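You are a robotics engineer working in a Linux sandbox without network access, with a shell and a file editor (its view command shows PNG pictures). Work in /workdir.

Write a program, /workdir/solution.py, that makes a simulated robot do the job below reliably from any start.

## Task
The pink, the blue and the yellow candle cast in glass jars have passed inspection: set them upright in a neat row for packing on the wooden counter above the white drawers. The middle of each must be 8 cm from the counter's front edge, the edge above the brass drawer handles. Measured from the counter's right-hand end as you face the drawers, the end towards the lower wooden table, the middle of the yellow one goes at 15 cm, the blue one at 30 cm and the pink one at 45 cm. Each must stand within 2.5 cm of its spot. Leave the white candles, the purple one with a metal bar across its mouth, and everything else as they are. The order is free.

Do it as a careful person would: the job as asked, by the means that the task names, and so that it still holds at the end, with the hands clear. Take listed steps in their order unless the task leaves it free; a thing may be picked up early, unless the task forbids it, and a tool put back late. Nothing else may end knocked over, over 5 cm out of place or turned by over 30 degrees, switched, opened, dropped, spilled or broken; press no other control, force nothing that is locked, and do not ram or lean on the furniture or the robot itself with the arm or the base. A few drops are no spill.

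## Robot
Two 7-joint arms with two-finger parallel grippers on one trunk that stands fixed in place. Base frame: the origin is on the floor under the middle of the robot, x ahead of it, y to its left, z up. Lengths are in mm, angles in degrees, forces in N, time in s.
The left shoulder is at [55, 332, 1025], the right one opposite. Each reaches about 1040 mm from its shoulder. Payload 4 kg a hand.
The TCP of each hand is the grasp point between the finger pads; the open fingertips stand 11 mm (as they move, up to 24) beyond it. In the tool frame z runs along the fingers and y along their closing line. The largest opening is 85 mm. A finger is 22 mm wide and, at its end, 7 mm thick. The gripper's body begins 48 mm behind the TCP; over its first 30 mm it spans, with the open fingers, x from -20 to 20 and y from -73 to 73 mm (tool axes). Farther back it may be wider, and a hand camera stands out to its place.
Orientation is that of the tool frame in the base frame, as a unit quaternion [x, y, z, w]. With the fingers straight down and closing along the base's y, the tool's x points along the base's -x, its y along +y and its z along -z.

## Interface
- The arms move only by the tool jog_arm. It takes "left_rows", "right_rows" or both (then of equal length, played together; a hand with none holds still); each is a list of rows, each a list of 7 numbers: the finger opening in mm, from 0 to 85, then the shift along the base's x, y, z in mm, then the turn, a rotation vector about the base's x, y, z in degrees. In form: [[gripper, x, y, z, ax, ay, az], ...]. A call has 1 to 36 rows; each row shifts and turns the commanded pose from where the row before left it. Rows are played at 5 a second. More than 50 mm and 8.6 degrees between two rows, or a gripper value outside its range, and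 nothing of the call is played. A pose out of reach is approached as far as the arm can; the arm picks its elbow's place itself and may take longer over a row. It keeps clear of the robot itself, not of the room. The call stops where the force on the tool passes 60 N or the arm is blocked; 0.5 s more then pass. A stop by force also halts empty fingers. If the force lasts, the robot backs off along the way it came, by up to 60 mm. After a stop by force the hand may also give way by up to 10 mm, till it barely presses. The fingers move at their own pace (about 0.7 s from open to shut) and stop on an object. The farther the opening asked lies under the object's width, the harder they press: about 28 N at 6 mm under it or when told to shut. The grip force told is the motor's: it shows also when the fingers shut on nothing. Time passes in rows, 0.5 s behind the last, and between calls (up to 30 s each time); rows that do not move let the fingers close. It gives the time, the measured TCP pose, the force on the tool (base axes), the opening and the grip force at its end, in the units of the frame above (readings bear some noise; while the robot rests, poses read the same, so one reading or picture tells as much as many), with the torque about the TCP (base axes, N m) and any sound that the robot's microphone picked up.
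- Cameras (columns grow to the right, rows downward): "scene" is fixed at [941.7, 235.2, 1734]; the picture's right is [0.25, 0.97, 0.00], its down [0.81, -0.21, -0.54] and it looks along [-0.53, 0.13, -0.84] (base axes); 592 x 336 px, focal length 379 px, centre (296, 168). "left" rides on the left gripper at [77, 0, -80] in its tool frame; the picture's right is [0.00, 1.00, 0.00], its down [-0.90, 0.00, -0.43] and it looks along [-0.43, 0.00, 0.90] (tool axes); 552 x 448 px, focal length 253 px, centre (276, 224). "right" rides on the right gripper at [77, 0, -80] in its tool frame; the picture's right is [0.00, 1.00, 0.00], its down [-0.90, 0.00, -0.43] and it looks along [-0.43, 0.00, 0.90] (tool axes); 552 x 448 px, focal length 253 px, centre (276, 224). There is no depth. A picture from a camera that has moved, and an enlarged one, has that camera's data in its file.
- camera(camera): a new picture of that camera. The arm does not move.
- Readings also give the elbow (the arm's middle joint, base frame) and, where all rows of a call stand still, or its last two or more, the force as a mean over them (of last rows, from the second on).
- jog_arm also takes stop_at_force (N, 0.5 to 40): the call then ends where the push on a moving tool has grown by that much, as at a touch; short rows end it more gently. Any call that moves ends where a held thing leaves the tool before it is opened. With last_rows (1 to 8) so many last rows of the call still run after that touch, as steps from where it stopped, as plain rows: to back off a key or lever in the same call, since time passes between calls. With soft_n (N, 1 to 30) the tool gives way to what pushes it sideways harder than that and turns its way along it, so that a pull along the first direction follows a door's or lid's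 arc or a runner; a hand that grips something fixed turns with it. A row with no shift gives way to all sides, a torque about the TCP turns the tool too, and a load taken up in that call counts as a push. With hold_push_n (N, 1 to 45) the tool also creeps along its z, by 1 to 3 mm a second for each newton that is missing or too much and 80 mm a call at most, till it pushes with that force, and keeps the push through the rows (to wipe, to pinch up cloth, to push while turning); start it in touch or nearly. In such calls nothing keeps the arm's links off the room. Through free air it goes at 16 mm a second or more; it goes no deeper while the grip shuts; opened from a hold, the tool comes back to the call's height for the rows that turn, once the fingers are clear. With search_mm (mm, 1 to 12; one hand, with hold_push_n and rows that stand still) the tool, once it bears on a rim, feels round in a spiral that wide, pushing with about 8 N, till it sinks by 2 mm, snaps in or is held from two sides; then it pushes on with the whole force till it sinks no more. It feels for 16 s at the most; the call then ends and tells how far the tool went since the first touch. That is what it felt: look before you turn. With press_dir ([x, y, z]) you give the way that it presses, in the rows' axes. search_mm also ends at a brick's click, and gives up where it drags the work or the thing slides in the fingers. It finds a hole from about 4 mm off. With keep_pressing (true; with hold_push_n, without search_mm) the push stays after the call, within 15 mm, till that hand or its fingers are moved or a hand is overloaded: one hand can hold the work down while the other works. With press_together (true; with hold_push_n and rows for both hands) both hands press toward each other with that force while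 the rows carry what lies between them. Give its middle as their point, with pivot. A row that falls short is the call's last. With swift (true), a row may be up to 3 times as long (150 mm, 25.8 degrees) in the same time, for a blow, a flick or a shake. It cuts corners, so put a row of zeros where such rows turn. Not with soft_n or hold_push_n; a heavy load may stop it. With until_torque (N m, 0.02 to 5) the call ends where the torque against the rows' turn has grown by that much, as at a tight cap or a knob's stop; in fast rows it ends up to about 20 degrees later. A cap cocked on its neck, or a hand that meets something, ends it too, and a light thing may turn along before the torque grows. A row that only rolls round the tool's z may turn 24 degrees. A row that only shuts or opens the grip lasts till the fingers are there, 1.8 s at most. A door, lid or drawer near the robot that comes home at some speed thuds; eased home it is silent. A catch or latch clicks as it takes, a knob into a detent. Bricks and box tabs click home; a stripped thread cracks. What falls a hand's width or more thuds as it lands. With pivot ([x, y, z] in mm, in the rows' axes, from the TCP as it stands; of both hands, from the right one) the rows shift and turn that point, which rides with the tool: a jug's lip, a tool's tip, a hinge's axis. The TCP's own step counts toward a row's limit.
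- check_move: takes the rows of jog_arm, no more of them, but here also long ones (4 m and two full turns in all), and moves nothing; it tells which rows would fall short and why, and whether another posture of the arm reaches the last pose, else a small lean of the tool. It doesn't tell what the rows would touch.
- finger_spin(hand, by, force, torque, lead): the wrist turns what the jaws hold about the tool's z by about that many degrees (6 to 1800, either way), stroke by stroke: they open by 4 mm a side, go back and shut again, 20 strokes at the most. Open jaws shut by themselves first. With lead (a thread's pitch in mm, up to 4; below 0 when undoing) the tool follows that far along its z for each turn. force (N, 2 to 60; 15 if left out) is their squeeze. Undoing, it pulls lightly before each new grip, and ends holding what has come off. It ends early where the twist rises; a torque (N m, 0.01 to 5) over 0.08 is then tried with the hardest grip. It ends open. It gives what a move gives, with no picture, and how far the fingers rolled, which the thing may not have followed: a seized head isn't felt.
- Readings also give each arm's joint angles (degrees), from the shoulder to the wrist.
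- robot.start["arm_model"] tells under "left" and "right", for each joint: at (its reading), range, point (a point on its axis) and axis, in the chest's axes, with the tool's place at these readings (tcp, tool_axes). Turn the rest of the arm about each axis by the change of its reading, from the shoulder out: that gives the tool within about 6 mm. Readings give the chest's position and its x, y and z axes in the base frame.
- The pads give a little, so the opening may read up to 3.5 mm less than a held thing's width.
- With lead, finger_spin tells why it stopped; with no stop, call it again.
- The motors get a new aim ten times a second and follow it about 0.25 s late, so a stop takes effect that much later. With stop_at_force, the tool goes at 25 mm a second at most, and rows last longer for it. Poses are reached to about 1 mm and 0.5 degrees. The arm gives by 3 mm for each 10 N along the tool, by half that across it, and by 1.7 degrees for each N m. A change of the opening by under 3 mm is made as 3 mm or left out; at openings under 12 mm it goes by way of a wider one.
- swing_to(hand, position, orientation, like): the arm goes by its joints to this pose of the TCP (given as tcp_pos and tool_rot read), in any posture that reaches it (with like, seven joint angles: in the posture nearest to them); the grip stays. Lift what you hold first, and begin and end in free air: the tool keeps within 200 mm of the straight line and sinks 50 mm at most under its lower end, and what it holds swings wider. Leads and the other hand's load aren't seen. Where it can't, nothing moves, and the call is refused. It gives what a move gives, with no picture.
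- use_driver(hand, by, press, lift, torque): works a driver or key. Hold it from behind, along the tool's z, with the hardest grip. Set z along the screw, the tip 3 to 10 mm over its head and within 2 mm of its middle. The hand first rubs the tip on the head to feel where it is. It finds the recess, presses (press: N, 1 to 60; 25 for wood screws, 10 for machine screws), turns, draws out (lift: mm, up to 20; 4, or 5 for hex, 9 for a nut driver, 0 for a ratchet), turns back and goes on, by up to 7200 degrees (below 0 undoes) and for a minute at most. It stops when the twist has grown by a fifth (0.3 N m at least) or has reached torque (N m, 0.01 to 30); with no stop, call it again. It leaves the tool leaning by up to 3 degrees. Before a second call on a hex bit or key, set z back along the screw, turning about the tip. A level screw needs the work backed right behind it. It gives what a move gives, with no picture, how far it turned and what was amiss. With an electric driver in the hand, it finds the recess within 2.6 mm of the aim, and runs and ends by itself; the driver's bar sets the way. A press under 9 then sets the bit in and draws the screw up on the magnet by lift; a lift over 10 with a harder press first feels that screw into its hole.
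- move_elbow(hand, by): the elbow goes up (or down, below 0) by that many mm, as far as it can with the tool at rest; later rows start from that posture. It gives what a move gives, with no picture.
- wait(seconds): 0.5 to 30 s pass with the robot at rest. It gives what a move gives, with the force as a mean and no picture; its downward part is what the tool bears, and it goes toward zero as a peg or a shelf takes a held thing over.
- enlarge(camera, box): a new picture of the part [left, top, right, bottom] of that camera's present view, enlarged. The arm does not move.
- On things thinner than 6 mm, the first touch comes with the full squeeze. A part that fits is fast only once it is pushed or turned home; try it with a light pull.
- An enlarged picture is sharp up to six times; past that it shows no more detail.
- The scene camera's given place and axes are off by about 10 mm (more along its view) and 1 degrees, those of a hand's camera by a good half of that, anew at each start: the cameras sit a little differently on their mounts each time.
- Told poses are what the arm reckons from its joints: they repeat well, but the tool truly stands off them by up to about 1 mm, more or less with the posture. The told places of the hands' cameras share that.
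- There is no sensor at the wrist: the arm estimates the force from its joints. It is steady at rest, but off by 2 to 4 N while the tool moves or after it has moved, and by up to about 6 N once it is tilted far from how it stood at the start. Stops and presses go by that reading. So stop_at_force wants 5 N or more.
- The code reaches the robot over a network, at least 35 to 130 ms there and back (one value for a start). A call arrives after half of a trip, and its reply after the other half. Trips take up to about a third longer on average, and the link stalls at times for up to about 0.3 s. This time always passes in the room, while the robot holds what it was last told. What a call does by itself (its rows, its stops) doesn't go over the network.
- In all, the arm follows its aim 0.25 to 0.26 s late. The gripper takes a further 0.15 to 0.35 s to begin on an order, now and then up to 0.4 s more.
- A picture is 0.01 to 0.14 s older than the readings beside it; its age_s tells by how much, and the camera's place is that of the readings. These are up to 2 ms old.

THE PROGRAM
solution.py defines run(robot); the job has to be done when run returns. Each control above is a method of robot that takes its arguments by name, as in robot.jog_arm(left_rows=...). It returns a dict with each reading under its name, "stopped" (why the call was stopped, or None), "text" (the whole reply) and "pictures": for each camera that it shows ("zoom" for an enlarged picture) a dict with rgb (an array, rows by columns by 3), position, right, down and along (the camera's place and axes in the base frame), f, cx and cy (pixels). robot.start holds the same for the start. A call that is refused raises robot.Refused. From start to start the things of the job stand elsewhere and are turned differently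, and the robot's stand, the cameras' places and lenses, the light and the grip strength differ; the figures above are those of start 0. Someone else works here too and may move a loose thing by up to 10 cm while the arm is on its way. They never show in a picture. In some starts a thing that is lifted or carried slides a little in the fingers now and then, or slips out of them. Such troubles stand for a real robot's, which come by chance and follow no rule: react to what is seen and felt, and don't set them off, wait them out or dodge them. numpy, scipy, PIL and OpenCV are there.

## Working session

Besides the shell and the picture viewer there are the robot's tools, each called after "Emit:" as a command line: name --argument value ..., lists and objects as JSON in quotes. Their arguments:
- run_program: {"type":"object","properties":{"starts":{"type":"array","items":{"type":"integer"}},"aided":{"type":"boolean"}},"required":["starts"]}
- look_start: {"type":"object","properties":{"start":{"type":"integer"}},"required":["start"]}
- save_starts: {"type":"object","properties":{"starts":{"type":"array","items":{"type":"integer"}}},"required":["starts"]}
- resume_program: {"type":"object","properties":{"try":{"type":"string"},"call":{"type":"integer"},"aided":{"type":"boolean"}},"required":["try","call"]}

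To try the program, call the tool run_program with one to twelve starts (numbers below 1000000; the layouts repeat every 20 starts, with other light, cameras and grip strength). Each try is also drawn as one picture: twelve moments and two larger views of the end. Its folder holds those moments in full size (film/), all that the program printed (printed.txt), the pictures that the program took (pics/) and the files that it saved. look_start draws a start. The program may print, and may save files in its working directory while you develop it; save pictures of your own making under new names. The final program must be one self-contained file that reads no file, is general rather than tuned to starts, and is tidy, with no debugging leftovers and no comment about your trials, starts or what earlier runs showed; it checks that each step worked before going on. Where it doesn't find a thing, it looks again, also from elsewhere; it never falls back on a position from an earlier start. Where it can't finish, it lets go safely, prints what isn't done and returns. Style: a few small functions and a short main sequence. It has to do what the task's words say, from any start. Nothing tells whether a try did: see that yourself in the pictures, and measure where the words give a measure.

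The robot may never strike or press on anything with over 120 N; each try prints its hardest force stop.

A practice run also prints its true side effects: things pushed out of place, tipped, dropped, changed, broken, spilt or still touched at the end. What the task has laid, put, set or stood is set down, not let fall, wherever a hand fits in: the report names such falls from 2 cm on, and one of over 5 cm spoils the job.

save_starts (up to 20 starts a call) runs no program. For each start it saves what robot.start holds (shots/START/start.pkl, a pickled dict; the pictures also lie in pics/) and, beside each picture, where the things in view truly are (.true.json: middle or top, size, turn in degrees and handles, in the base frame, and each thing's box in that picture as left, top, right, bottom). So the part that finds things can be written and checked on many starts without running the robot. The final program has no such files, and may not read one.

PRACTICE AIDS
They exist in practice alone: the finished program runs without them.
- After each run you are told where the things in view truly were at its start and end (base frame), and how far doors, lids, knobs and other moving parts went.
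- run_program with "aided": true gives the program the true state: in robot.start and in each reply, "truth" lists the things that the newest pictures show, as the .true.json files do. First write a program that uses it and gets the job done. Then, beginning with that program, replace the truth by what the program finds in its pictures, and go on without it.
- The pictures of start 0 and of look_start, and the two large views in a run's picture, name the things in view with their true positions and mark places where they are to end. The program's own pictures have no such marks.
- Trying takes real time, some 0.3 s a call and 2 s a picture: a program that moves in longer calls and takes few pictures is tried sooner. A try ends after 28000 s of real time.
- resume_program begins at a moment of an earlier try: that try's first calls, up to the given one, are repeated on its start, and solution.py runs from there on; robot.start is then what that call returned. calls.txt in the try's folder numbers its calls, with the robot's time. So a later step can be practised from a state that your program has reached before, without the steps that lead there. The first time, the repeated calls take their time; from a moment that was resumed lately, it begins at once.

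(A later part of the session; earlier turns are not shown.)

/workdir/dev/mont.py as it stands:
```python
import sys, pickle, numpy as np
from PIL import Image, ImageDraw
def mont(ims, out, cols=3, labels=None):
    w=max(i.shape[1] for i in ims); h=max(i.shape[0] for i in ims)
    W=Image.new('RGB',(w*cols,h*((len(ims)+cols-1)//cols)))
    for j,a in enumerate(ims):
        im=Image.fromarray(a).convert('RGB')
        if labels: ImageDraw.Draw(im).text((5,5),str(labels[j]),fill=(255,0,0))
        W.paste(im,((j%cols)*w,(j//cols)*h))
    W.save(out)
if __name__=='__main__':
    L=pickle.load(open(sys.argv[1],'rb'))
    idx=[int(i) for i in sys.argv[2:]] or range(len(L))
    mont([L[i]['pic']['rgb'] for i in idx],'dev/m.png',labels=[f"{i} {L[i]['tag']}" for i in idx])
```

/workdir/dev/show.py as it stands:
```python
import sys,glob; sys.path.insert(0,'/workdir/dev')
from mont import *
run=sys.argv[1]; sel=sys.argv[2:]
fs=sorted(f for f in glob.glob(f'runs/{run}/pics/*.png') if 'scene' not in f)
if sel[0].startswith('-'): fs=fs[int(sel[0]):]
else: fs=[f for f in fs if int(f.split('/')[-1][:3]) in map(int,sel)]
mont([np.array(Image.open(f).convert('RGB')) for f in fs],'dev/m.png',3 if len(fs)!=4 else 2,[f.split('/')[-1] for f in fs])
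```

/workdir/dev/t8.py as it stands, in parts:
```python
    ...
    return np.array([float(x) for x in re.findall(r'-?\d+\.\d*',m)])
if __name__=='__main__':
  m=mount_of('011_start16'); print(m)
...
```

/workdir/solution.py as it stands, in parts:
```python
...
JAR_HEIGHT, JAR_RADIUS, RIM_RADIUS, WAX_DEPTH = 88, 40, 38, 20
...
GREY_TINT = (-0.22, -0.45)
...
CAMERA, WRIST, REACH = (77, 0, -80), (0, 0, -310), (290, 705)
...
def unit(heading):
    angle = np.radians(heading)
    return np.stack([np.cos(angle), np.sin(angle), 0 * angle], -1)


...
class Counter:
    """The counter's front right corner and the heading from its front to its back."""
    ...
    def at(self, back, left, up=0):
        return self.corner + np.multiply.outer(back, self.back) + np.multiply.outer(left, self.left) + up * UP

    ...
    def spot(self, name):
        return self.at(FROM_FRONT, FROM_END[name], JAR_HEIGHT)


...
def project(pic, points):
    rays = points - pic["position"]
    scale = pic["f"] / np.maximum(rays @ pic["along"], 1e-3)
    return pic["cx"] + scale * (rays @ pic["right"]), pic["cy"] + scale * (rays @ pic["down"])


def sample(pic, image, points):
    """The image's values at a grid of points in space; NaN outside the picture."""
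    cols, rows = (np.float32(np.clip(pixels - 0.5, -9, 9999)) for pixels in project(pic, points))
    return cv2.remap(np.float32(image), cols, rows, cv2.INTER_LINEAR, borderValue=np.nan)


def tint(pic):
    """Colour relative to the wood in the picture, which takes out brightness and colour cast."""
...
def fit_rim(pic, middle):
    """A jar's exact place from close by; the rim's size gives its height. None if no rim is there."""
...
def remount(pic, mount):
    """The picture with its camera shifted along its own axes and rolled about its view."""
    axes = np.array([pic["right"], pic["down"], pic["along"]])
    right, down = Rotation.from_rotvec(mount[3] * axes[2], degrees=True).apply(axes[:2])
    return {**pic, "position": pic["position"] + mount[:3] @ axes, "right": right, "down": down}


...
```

View /workdir/dev/m.png

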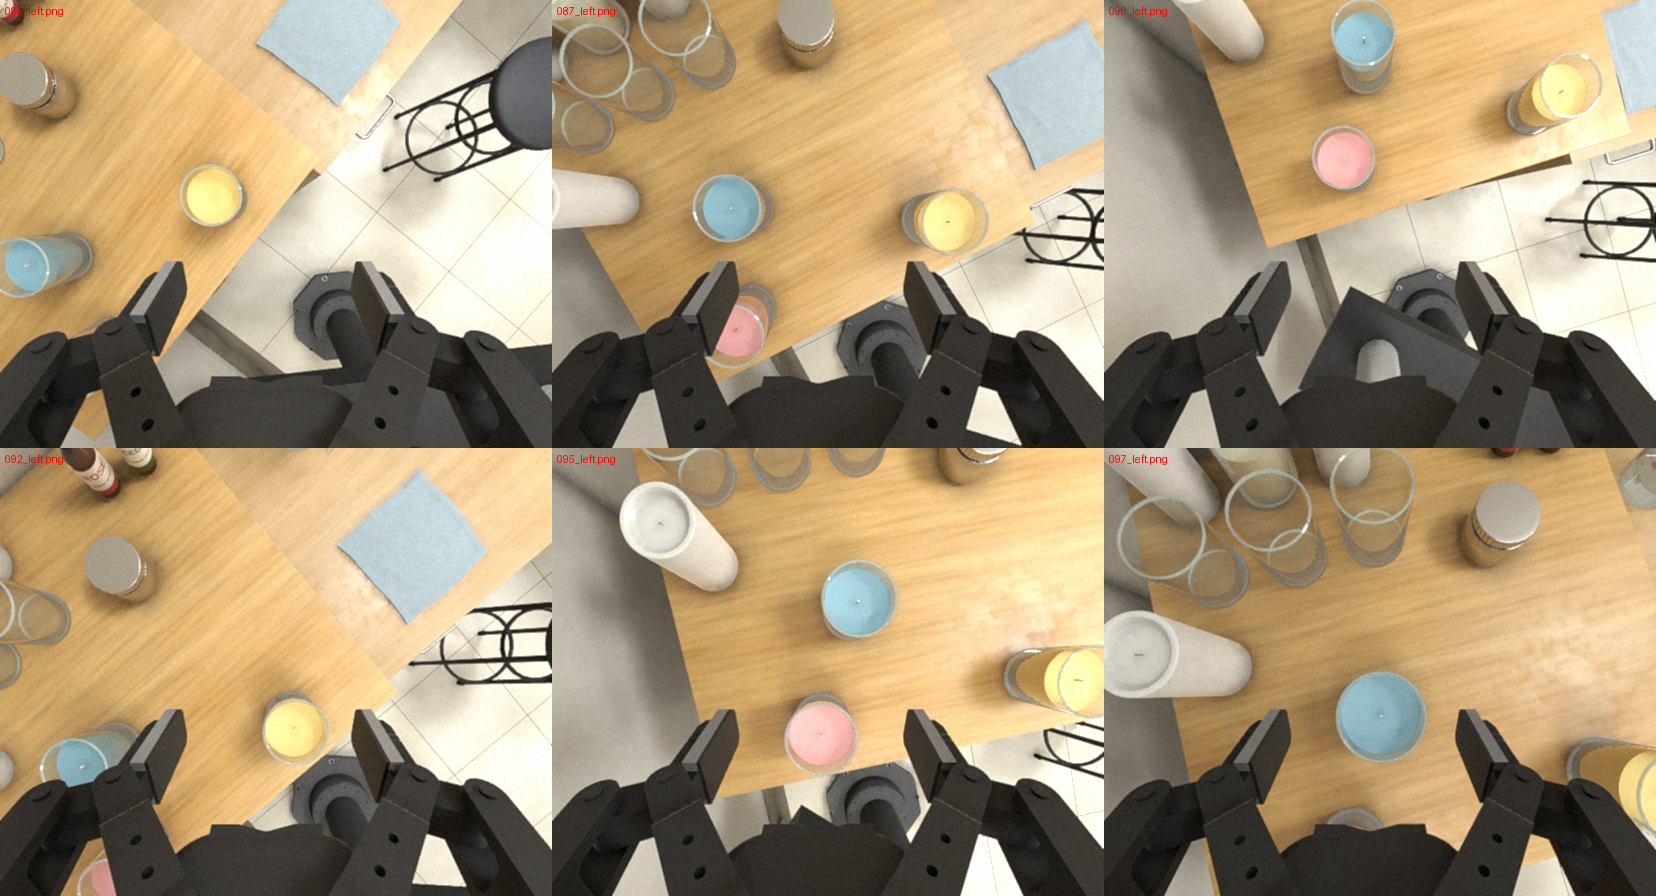

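```bash
cd /workdir && cat > dev/ds.py <<'E'
"""Pictures of the unaided runs with the program's own counter, mount and jar places."""
import sys,glob,re,json,os; sys.path.insert(0,'/workdir'); sys.path.insert(0,'/workdir/dev')
import numpy as np, cv2
from PIL import Image
import solution as S
np.set_printoptions(precision=2,suppress=True,linewidth=170)
def nums(l): return np.array([float(x) for x in re.findall(r'-?\d+\.?\d*',l)])
def loadpic(f):
    d={k:(np.array(v) if isinstance(v,list) else v) for k,v in json.load(open(f[:-4]+'.json')).items()}
    return dict(d,rgb=np.array(Image.open(f).convert('RGB')),file=f)
def load(run):
    f=f'{run}/log.txt' if os.path.exists(f'{run}/log.txt') else f'{run}/printed.txt'
    L=open(f).read().splitlines()
    c=[l for l in L if l.startswith('    counter')]
    if not c: return None
    c=nums(c[0]); C=S.Counter(c[:2],c[3])
    ms=[l for l in L[:L.index([l for l in L if l.startswith('    counter')][0])] if 'mount' in l]
    m=nums(ms[-1])
    J=[eval(l[9:]) for l in L if l.startswith('    jars')]
    fs=[f for f in sorted(glob.glob(f'{run}/pics/*.png')) if 'scene' not in f and '/000_' not in f]
    return dict(run=run,C=C,m=m,J=J,L=L,fs=fs,pic=lambda f:S.remount(loadpic(f),m))
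def allruns(pat='runs/0*'):
    for r in sorted(glob.glob(pat)):
        if int(r[5:8])>=9:
            d=load(r)
            if d: yield d
E
cat > dev/t9.py <<'E'
from ds import *
import pickle
out=[]
for d in allruns():
    C=d['C']; first={k:C.at(*v,88) for k,v in d['J'][0].items()}; last={k:C.spot(k) for k in S.FROM_END}
    for f,places in [(f,first) for f in d['fs'][:6]]+[(d['fs'][-1],last)]:
        p=d['pic'](f); t=S.tint(p)
        for k,q in places.items():
            g=q+np.array([[[x,y,-20] for x in range(-16,17,4)] for y in range(-16,17,4)])
            c,r=S.project(p,g)
            if c.min()<5 or c.max()>545 or r.min()<5 or r.max()>255: continue
            v=S.sample(p,t,g).reshape(-1,2); rgb=S.sample(p,p['rgb'],g).reshape(-1,3)
            out.append((d['run'],k,np.median(v,0),np.median(rgb,0),f))
pickle.dump(out,open('dev/tints.pkl','wb'))
for k in S.FROM_END:
    v=np.array([o[2] for o in out if o[1]==k]); print(k,len(v),v.mean(0),v.std(0),v.min(0),v.max(0))
runs=sorted({o[0] for o in out})
for r in runs:
    v=np.array([np.r_[o[2],o[3]] for o in out if o[1]=='yellow' and o[0]==r]); print(r,v.min(0),v.max(0))
E
python3 dev/t9.py
```

```text
yellow 123 [-0.08  0.06] [0.02 0.03] [-0.21 -0.05] [-0.05  0.12]
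blue 66 [-0.49 -0.51] [0.01 0.01] [-0.51 -0.53] [-0.44 -0.48]
pink 95 [ 0.08 -0.43] [0.04 0.01] [-0.12 -0.45] [ 0.11 -0.41]
runs/009_start1 [ -0.09   0.01 205.27 182.44 111.62] [ -0.06   0.1  251.08 228.5  150.75]
runs/010_start0 [ -0.09   0.01 198.47 169.    98.97] [ -0.07   0.08 225.32 195.59 124.59]
runs/010_start2 [ -0.09  -0.   202.2  166.14  95.63] [ -0.07   0.08 231.48 190.41 111.44]
runs/010_start3 [ -0.09   0.01 182.55 165.   101.82] [ -0.07   0.08 230.54 211.64 140.84]
runs/010_start35 [ -0.09   0.   193.05 167.73  98.38] [ -0.06   0.09 252.84 224.33 143.7 ]
runs/010_start36 [ -0.09   0.   174.31 158.29  94.05] [ -0.07   0.08 209.35 189.41 121.14]
runs/010_start4 [ -0.09   0.   160.29 141.7   82.06] [ -0.07   0.08 196.96 176.25 103.81]
runs/010_start5 [ -0.08   0.   164.67 140.1   82.74] [ -0.06   0.09 199.19 171.62 109.62]
runs/010_start6 [ -0.09   0.01 213.5  177.82 100.06] [ -0.07   0.09 240.69 202.37 120.9 ]
runs/010_start7 [ -0.09   0.01 193.85 167.55  97.76] [ -0.06   0.1  228.12 202.21 129.57]
runs/011_start10 [ -0.09  -0.   188.94 156.49  88.84] [ -0.07   0.08 221.9  184.05 110.56]
runs/011_start11 [ -0.08   0.01 173.87 152.06  89.54] [ -0.06   0.1  250.77 219.89 132.03]
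runs/011_start12 [ -0.08   0.01 184.5  165.38  98.81] [ -0.07   0.09 235.12 213.97 139.02]
runs/011_start13 [ -0.09   0.   147.84 136.39  77.59] [ -0.07   0.09 182.62 172.12 107.25]
runs/011_start14 [ -0.1    0.01 223.88 196.06 114.62] [ -0.07   0.08 254.75 231.64 147.19]
runs/011_start15 [ -0.09   0.01 205.69 175.74 105.02] [ -0.06   0.09 223.01 193.94 124.5 ]
runs/011_start16 [ -0.1    0.01 223.22 200.91 123.12] [ -0.07   0.08 242.54 224.   149.25]
runs/011_start17 [ -0.09   0.02 172.62 149.34  83.3 ] [ -0.05   0.12 228.03 202.12 123.3 ]
runs/011_start18 [ -0.1   -0.   181.71 165.66 102.44] [ -0.06   0.1  224.84 206.83 130.18]
runs/011_start19 [ -0.09   0.02 211.72 184.12 107.2 ] [ -0.07   0.09 250.84 220.76 138.69]
runs/011_start8 [ -0.21  -0.05 253.02 220.59 129.39] [ -0.09   0.07 254.67 253.48 170.4 ]
runs/011_start9 [ -0.09   0.01 207.49 182.97 107.  ] [ -0.05   0.11 254.   233.   151.03]
```

```bash
cd /workdir && cat > dev/t10.py <<'E'
from ds import *
from solution import *
import pickle
def calls(d):
    """(kind, file, tcp) for rim and held pictures, matched by camera place."""
    out=[]; pos=None; pics=[loadpic(f) for f in d['fs']]; i=0
    for l in d['L']:
        if l.startswith('    left') or l.startswith('    right'): pos=nums(l[l.index('['):l.index(']')])
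        if l.startswith('    rim') or l.startswith('    held'):
            for j in range(i,len(pics)):
                p=pics[j]; T=np.array([[0,1,0],[-0.9,0,-0.43],[-0.43,0,0.9]]); T/=norm(T,axis=1)[:,None]
                R=np.array([p['right'],p['down'],p['along']]).T@T
                if norm(p['position']-R@np.array(CAMERA)-pos)<2: break
            else: continue
            i=j+1; v=nums(l)
            out.append((l.split()[0],p['file'],pos,(v if 'rim' in l else pos+v) if len(v) else None,d['m']))
    return out
if __name__=='__main__':
    A=[c for d in allruns() for c in calls(d)]
    pickle.dump(A,open('dev/rims.pkl','wb')); print(len(A))
E
python3 dev/t10.py; cat > dev/t11.py <<'E'
from ds import *
from solution import *
import pickle
A=pickle.load(open('dev/rims.pkl','rb'))
spokes = unit(np.arange(0, 360, 4.0))
def dips(pic,middle):
    colour = norm(tint(pic) - GREY_TINT, axis=-1)
    radii = RIM_RADIUS + np.arange(-3, 3.1, 0.25)
    polar = cv2.GaussianBlur(sample(pic, colour, middle + radii[:, None] * spokes[:, None]), (7, 1), 0)
    inner, rim, outer = polar[:, 0], polar[:, 12], polar[:, 24]
    return np.nan_to_num(np.minimum(inner, outer) + (inner + outer) / 2 - 2 * rim)
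rs=np.random.RandomState(0); T=[];F=[]
for kind,f,pos,place,m in A[::2]:
    pic=remount(loadpic(f),m); dd=dips(pic,place)
    T.append((kind,f,[np.sum(dd>t) for t in (0.08,0.15,0.25)]))
    for off in ([0,0,20],[0,0,30],[15,0,10],[60,0,0]):
        r=fit_rim(pic,place+np.array(off)+rs.randn(3)*2)
        if r is not None and norm(r-place)>4:
            dd=dips(pic,r); F.append((kind,f,[np.sum(dd>t) for t in (0.08,0.15,0.25)],(r-place).round(1)))
for k in ('rim','held'):
    v=np.array([t[2] for t in T if t[0]==k]); print('true',k,len(v),np.percentile(v,[0,1,5,50],axis=0).tolist())
    v=np.array([t[2] for t in F if t[0]==k]); print('false',k,len(v),np.percentile(v,[50,90,99,100],axis=0).tolist())
print(*sorted(T,key=lambda t:t[2][1])[:8],sep='\n'); print(*sorted(F,key=lambda t:-t[2][1])[:8],sep='\n')
E
python3 dev/t11.py
```

```text
Traceback (most recent call last):
  File "/workdir/dev/t10.py", line 19, in <module>
    A=[c for d in allruns() for c in calls(d)]
                                     ~~~~~^^^
  File "/workdir/dev/t10.py", line 13, in calls
    if norm(p['position']-R@np.array(CAMERA)-pos)<2: break
            ~~~~~~~~~~~~~~~~~~~~~~~~~~~~~~~~^~~~
ValueError: operands could not be broadcast together with shapes (3,) (6,) 
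Traceback (most recent call last):
  File "/workdir/dev/t11.py", line 4, in <module>
    A=pickle.load(open('dev/rims.pkl','rb'))
                  ~~~~^^^^^^^^^^^^^^^^^^^^^
FileNotFoundError: [Errno 2] No such file or directory: 'dev/rims.pkl'
```

```bash
cd /workdir && sed -i "s/r'-?\\\\d+\\\\.?\\\\d\*'/r'-?\\\\d+\\\\.?\\\\d*(?:e[-+]\\\\d+)?'/" dev/ds.py && grep -n "def nums" dev/ds.py && python3 dev/t10.py && python3 dev/t11.py
```

```text
7:def nums(l): return np.array([float(x) for x in re.findall(r'-?\d+\.?\d*(?:e[-+]\d+)?',l)])
325
true rim 71 [[65.0, 56.0, 19.0], [76.2, 57.4, 22.5], [87.5, 63.0, 31.0], [90.0, 90.0, 90.0]]
false rim 9 [[35.0, 27.0, 15.0], [58.6, 32.8, 24.8], [60.76, 35.68, 31.28], [61.0, 36.0, 32.0]]
true held 92 [[61.0, 46.0, 14.0], [63.73, 51.46, 17.64], [65.0, 54.0, 32.2], [77.0, 69.5, 62.0]]
false held 73 [[36.0, 25.0, 17.0], [47.0, 33.0, 25.0], [58.28, 42.0, 30.28], [59.0, 42.0, 31.0]]
('held', 'runs/010_start4/pics/073_right.png', [np.int64(68), np.int64(46), np.int64(34)])
('held', 'runs/011_start12/pics/082_right.png', [np.int64(65), np.int64(52), np.int64(22)])
('held', 'runs/011_start13/pics/077_right.png', [np.int64(73), np.int64(52), np.int64(14)])
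('held', 'runs/010_start0/pics/073_left.png', [np.int64(65), np.int64(54), np.int64(43)])
('held', 'runs/010_start3/pics/076_right.png', [np.int64(68), np.int64(54), np.int64(40)])
('held', 'runs/010_start36/pics/031_right.png', [np.int64(61), np.int64(54), np.int64(47)])
('held', 'runs/010_start35/pics/075_right.png', [np.int64(72), np.int64(55), np.int64(45)])
('held', 'runs/011_start12/pics/064_right.png', [np.int64(65), np.int64(55), np.int64(50)])
('held', 'runs/010_start3/pics/051_right.png', [np.int64(46), np.int64(42), np.int64(29)], array([-2.4,  3.1, -8.2]))
('held', 'runs/010_start36/pics/073_right.png', [np.int64(50), np.int64(42), np.int64(17)], array([  4.1,   0.3, -14.8]))
('held', 'runs/011_start10/pics/064_right.png', [np.int64(55), np.int64(40), np.int64(24)], array([  1.6,   1.4, -16.3]))
('held', 'runs/011_start18/pics/053_right.png', [np.int64(58), np.int64(38), np.int64(10)], array([  3.4,   2.6, -13.7]))
('held', 'runs/010_start5/pics/064_right.png', [np.int64(54), np.int64(37), np.int64(25)], array([  1.3,   1. , -17. ]))
('held', 'runs/011_start18/pics/070_right.png', [np.int64(45), np.int64(37), np.int64(29)], array([-2.7,  2.8, -7.1]))
('rim', 'runs/010_start35/pics/064_right.png', [np.int64(44), np.int64(36), np.int64(32)], array([  1. ,   1.1, -11.7]))
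('held', 'runs/010_start4/pics/048_right.png', [np.int64(35), np.int64(34), np.int64(31)], array([-0.7, -2.8,  6.9]))
```

```bash
cd /workdir && cat > dev/t12.py <<'E'
from ds import *
from solution import *
import pickle,time
def fit2(pic, middle, cap=0.3):
    colour = cv2.GaussianBlur(norm(tint(pic) - GREY_TINT, axis=-1),(0,0),0.7)
    spokes, view = unit(np.arange(0, 360, 4.0)), middle - pic["position"]
    offsets = np.mgrid[-6:7, -6:7, -10:11].reshape(3, -1).T @ [(1, 0, 0), (0, 1, 0), 1.5 * view / view[2]]
    for step in (2, 0.25):
        tried = middle + step * offsets
        inner, rim, outer = (sample(pic, colour, tried[:, None] + (RIM_RADIUS + off) * spokes) for off in (-3, 0, 3))
        dip = np.nan_to_num(np.minimum(inner, outer) + (inner + outer) / 2 - 2 * rim)
        score = np.tanh(np.maximum(dip,0)/cap).mean(axis=1)
        middle = tried[score.argmax()]
    return middle, score.max()
if __name__=='__main__':
  A=pickle.load(open('dev/rims.pkl','rb'))
  rs=np.random.RandomState(0); T=[];F=[]; t0=time.time()
  for kind,f,pos,place,m in A:
    pic=remount(loadpic(f),m); v=place-pic['position']
    r,s=fit2(pic,place+v/v[2]*rs.uniform(-10,22)+np.r_[rs.uniform(-8,8,2),0])
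    T.append((kind,f,s,r-place))
    r,s=fit2(pic,place+np.r_[rs.randn(2)*0+[50,0],0]); F.append(s)
  print(time.time()-t0)
  for k in ('rim','held'):
    v=np.array([np.r_[t[3],t[2]] for t in T if t[0]==k]); print(k,len(v),'mean',v.mean(0),'sd',v.std(0),'min',v.min(0),'max',v.max(0))
  print('false',np.percentile(F,[50,90,99,100]))
  print(*sorted(T,key=lambda t:t[2])[:6],sep='\n'); print(*sorted(T,key=lambda t:-norm(t[3]))[:8],sep='\n')
E
python3 dev/t12.py
```

```text
245.45700573921204
rim 136 mean [ 0.01 -0.01  0.02  0.84] sd [0.1  0.09 0.18 0.13] min [-0.19 -0.22 -0.44  0.58] max [0.3  0.2  0.44 0.99]
held 189 mean [ 0.25  0.1  -0.39  0.71] sd [0.6  0.64 2.16 0.13] min [ -0.38  -0.47 -23.35   0.44] max [7.8  8.35 0.74 0.96]
false [0.09 0.14 0.17 0.18]
('held', 'runs/011_start12/pics/078_right.png', np.float32(0.436305), array([ 0.15,  0.04, -0.2 ]))
('held', 'runs/011_start12/pics/084_right.png', np.float32(0.44450882), array([  0.51,   0.91, -23.35]))
('held', 'runs/011_start12/pics/082_right.png', np.float32(0.4755798), array([0.24, 0.15, 0.15]))
('held', 'runs/011_start13/pics/077_right.png', np.float32(0.48898193), array([ 0.23, -0.25, -0.09]))
('held', 'runs/010_start4/pics/069_right.png', np.float32(0.48936656), array([-0.01,  0.18,  0.3 ]))
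('held', 'runs/011_start19/pics/077_right.png', np.float32(0.4976427), array([ 0.24, -0.12, -0.21]))
('held', 'runs/011_start12/pics/084_right.png', np.float32(0.44450882), array([  0.51,   0.91, -23.35]))
('held', 'runs/011_start16/pics/093_right.png', np.float32(0.6985737), array([  7.8 ,   8.35, -18.31]))
('held', 'runs/010_start6/pics/034_right.png', np.float32(0.70047146), array([ 0.43, -0.05, -1.14]))
('held', 'runs/011_start19/pics/032_right.png', np.float32(0.8036627), array([ 0.15,  0.02, -1.05]))
('held', 'runs/011_start12/pics/061_right.png', np.float32(0.6742209), array([ 0.77,  0.22, -0.68]))
('held', 'runs/010_start5/pics/038_right.png', np.float32(0.64165694), array([ 0.58,  0.01, -0.85]))
('held', 'runs/011_start15/pics/044_right.png', np.float32(0.6779667), array([ 0.51, -0.01, -0.82]))
('held', 'runs/011_start19/pics/035_right.png', np.float32(0.6786322), array([ 0.71,  0.4 , -0.5 ]))
```

```bash
cd /workdir && cat > dev/t12.py <<'E'
from ds import *
from solution import *
import pickle,time
from multiprocessing import Pool
cv2.setNumThreads(1)
def fit2(pic, middle, cap=0.3):
    colour = norm(tint(pic) - GREY_TINT, axis=-1)
    spokes, view = unit(np.arange(0, 360, 5.0)), middle - pic["position"]
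    offsets = np.mgrid[-6:7, -6:7, -9:10].reshape(3, -1).T @ [(1, 0, 0), (0, 1, 0), 1.5 * view / view[2]]
    for step in (2, 0.25):
        tried = middle + step * offsets
        inner, rim, outer = (sample(pic, colour, tried[:, None] + (RIM_RADIUS + off) * spokes) for off in (-3, 0, 3))
        dip = np.nan_to_num(np.minimum(inner, outer) + outer - 2 * rim)
        score = np.tanh(np.maximum(dip,0)/cap).mean(axis=1)
        middle = tried[score.argmax()]
    return middle, score.max()
def one(a):
    i,(kind,f,pos,place,m)=a; rs=np.random.RandomState(i)
    pic=remount(loadpic(f),m); v=place-pic['position']
    r,s=fit2(pic,place+v/v[2]*rs.uniform(-10,22)+np.r_[rs.uniform(-8,8,2),0])
    r2,s2=fit2(pic,place+v/v[2]*-22) if kind=='held' else (r,s)
    return (kind,f,s,r-place,fit2(pic,place+[50,0,0])[1],r2-place)
if __name__=='__main__':
  A=pickle.load(open('dev/rims.pkl','rb')); t0=time.time()
  T=Pool().map(one,list(enumerate(A)))
  print(time.time()-t0)
  for k in ('rim','held'):
    v=np.array([np.r_[t[3],t[2]] for t in T if t[0]==k]); print(k,len(v),'mean',v.mean(0),'sd',v.std(0),'min',v.min(0),'max',v.max(0))
  print('false',np.percentile([t[4] for t in T],[50,90,99,100]))
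  print(*sorted(T,key=lambda t:t[2])[:3],sep='\n'); print(*sorted(T,key=lambda t:-norm(t[3]))[:4],sep='\n'); print(*sorted(T,key=lambda t:-norm(t[5]))[:4],sep='\n')
E
nproc; python3 dev/t12.py; python3 dev/show.py 011_start12 78 82 84
```

```text
2
113.74263119697571
rim 136 mean [0.08 0.03 0.77 0.91] sd [0.12 0.11 0.5  0.06] min [-0.24 -0.26 -0.29  0.66] max [0.44 0.25 2.   0.99]
held 189 mean [0.25 0.16 0.05 0.69] sd [0.69 0.69 1.45 0.09] min [ -1.05  -0.97 -17.9    0.49] max [8.   8.39 1.77 0.93]
false [0.08 0.13 0.16 0.2 ]
('held', 'runs/011_start12/pics/084_right.png', np.float32(0.49368286), array([-0.28,  0.11,  1.14]), np.float32(0.10134792), array([-0.45, -0.02,  0.88]))
('held', 'runs/010_start0/pics/075_left.png', np.float32(0.50925744), array([-0.06, -0.97,  1.52]), np.float32(0.115815006), array([ 0.05, -0.97,  1.25]))
('held', 'runs/010_start36/pics/031_right.png', np.float32(0.51079834), array([ 0.52, -0.4 ,  0.33]), np.float32(0.0778834), array([ 0.54, -0.23,  0.12]))
('held', 'runs/011_start16/pics/093_right.png', np.float32(0.7805015), array([  8.  ,   8.39, -17.9 ]), np.float32(0.08070025), array([  7.93,   8.25, -17.88]))
('rim', 'runs/010_start36/pics/064_right.png', np.float32(0.8164379), array([-0.06,  0.04,  2.  ]), np.float32(0.05149799), array([-0.06,  0.04,  2.  ]))
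('rim', 'runs/010_start2/pics/062_right.png', np.float32(0.8079705), array([ 0.44, -0.25,  1.92]), np.float32(0.06366971), array([ 0.44, -0.25,  1.92]))
('rim', 'runs/009_start1/pics/043_right.png', np.float32(0.8835277), array([ 0.06, -0.06,  1.98]), np.float32(0.044722605), array([ 0.06, -0.06,  1.98]))
('held', 'runs/011_start16/pics/093_right.png', np.float32(0.7805015), array([  8.  ,   8.39, -17.9 ]), np.float32(0.08070025), array([  7.93,   8.25, -17.88]))
('rim', 'runs/010_start36/pics/064_right.png', np.float32(0.8164379), array([-0.06,  0.04,  2.  ]), np.float32(0.05149799), array([-0.06,  0.04,  2.  ]))
('rim', 'runs/010_start2/pics/062_right.png', np.float32(0.8079705), array([ 0.44, -0.25,  1.92]), np.float32(0.06366971), array([ 0.44, -0.25,  1.92]))
('rim', 'runs/009_start1/pics/043_right.png', np.float32(0.8835277), array([ 0.06, -0.06,  1.98]), np.float32(0.044722605), array([ 0.06, -0.06,  1.98]))
```

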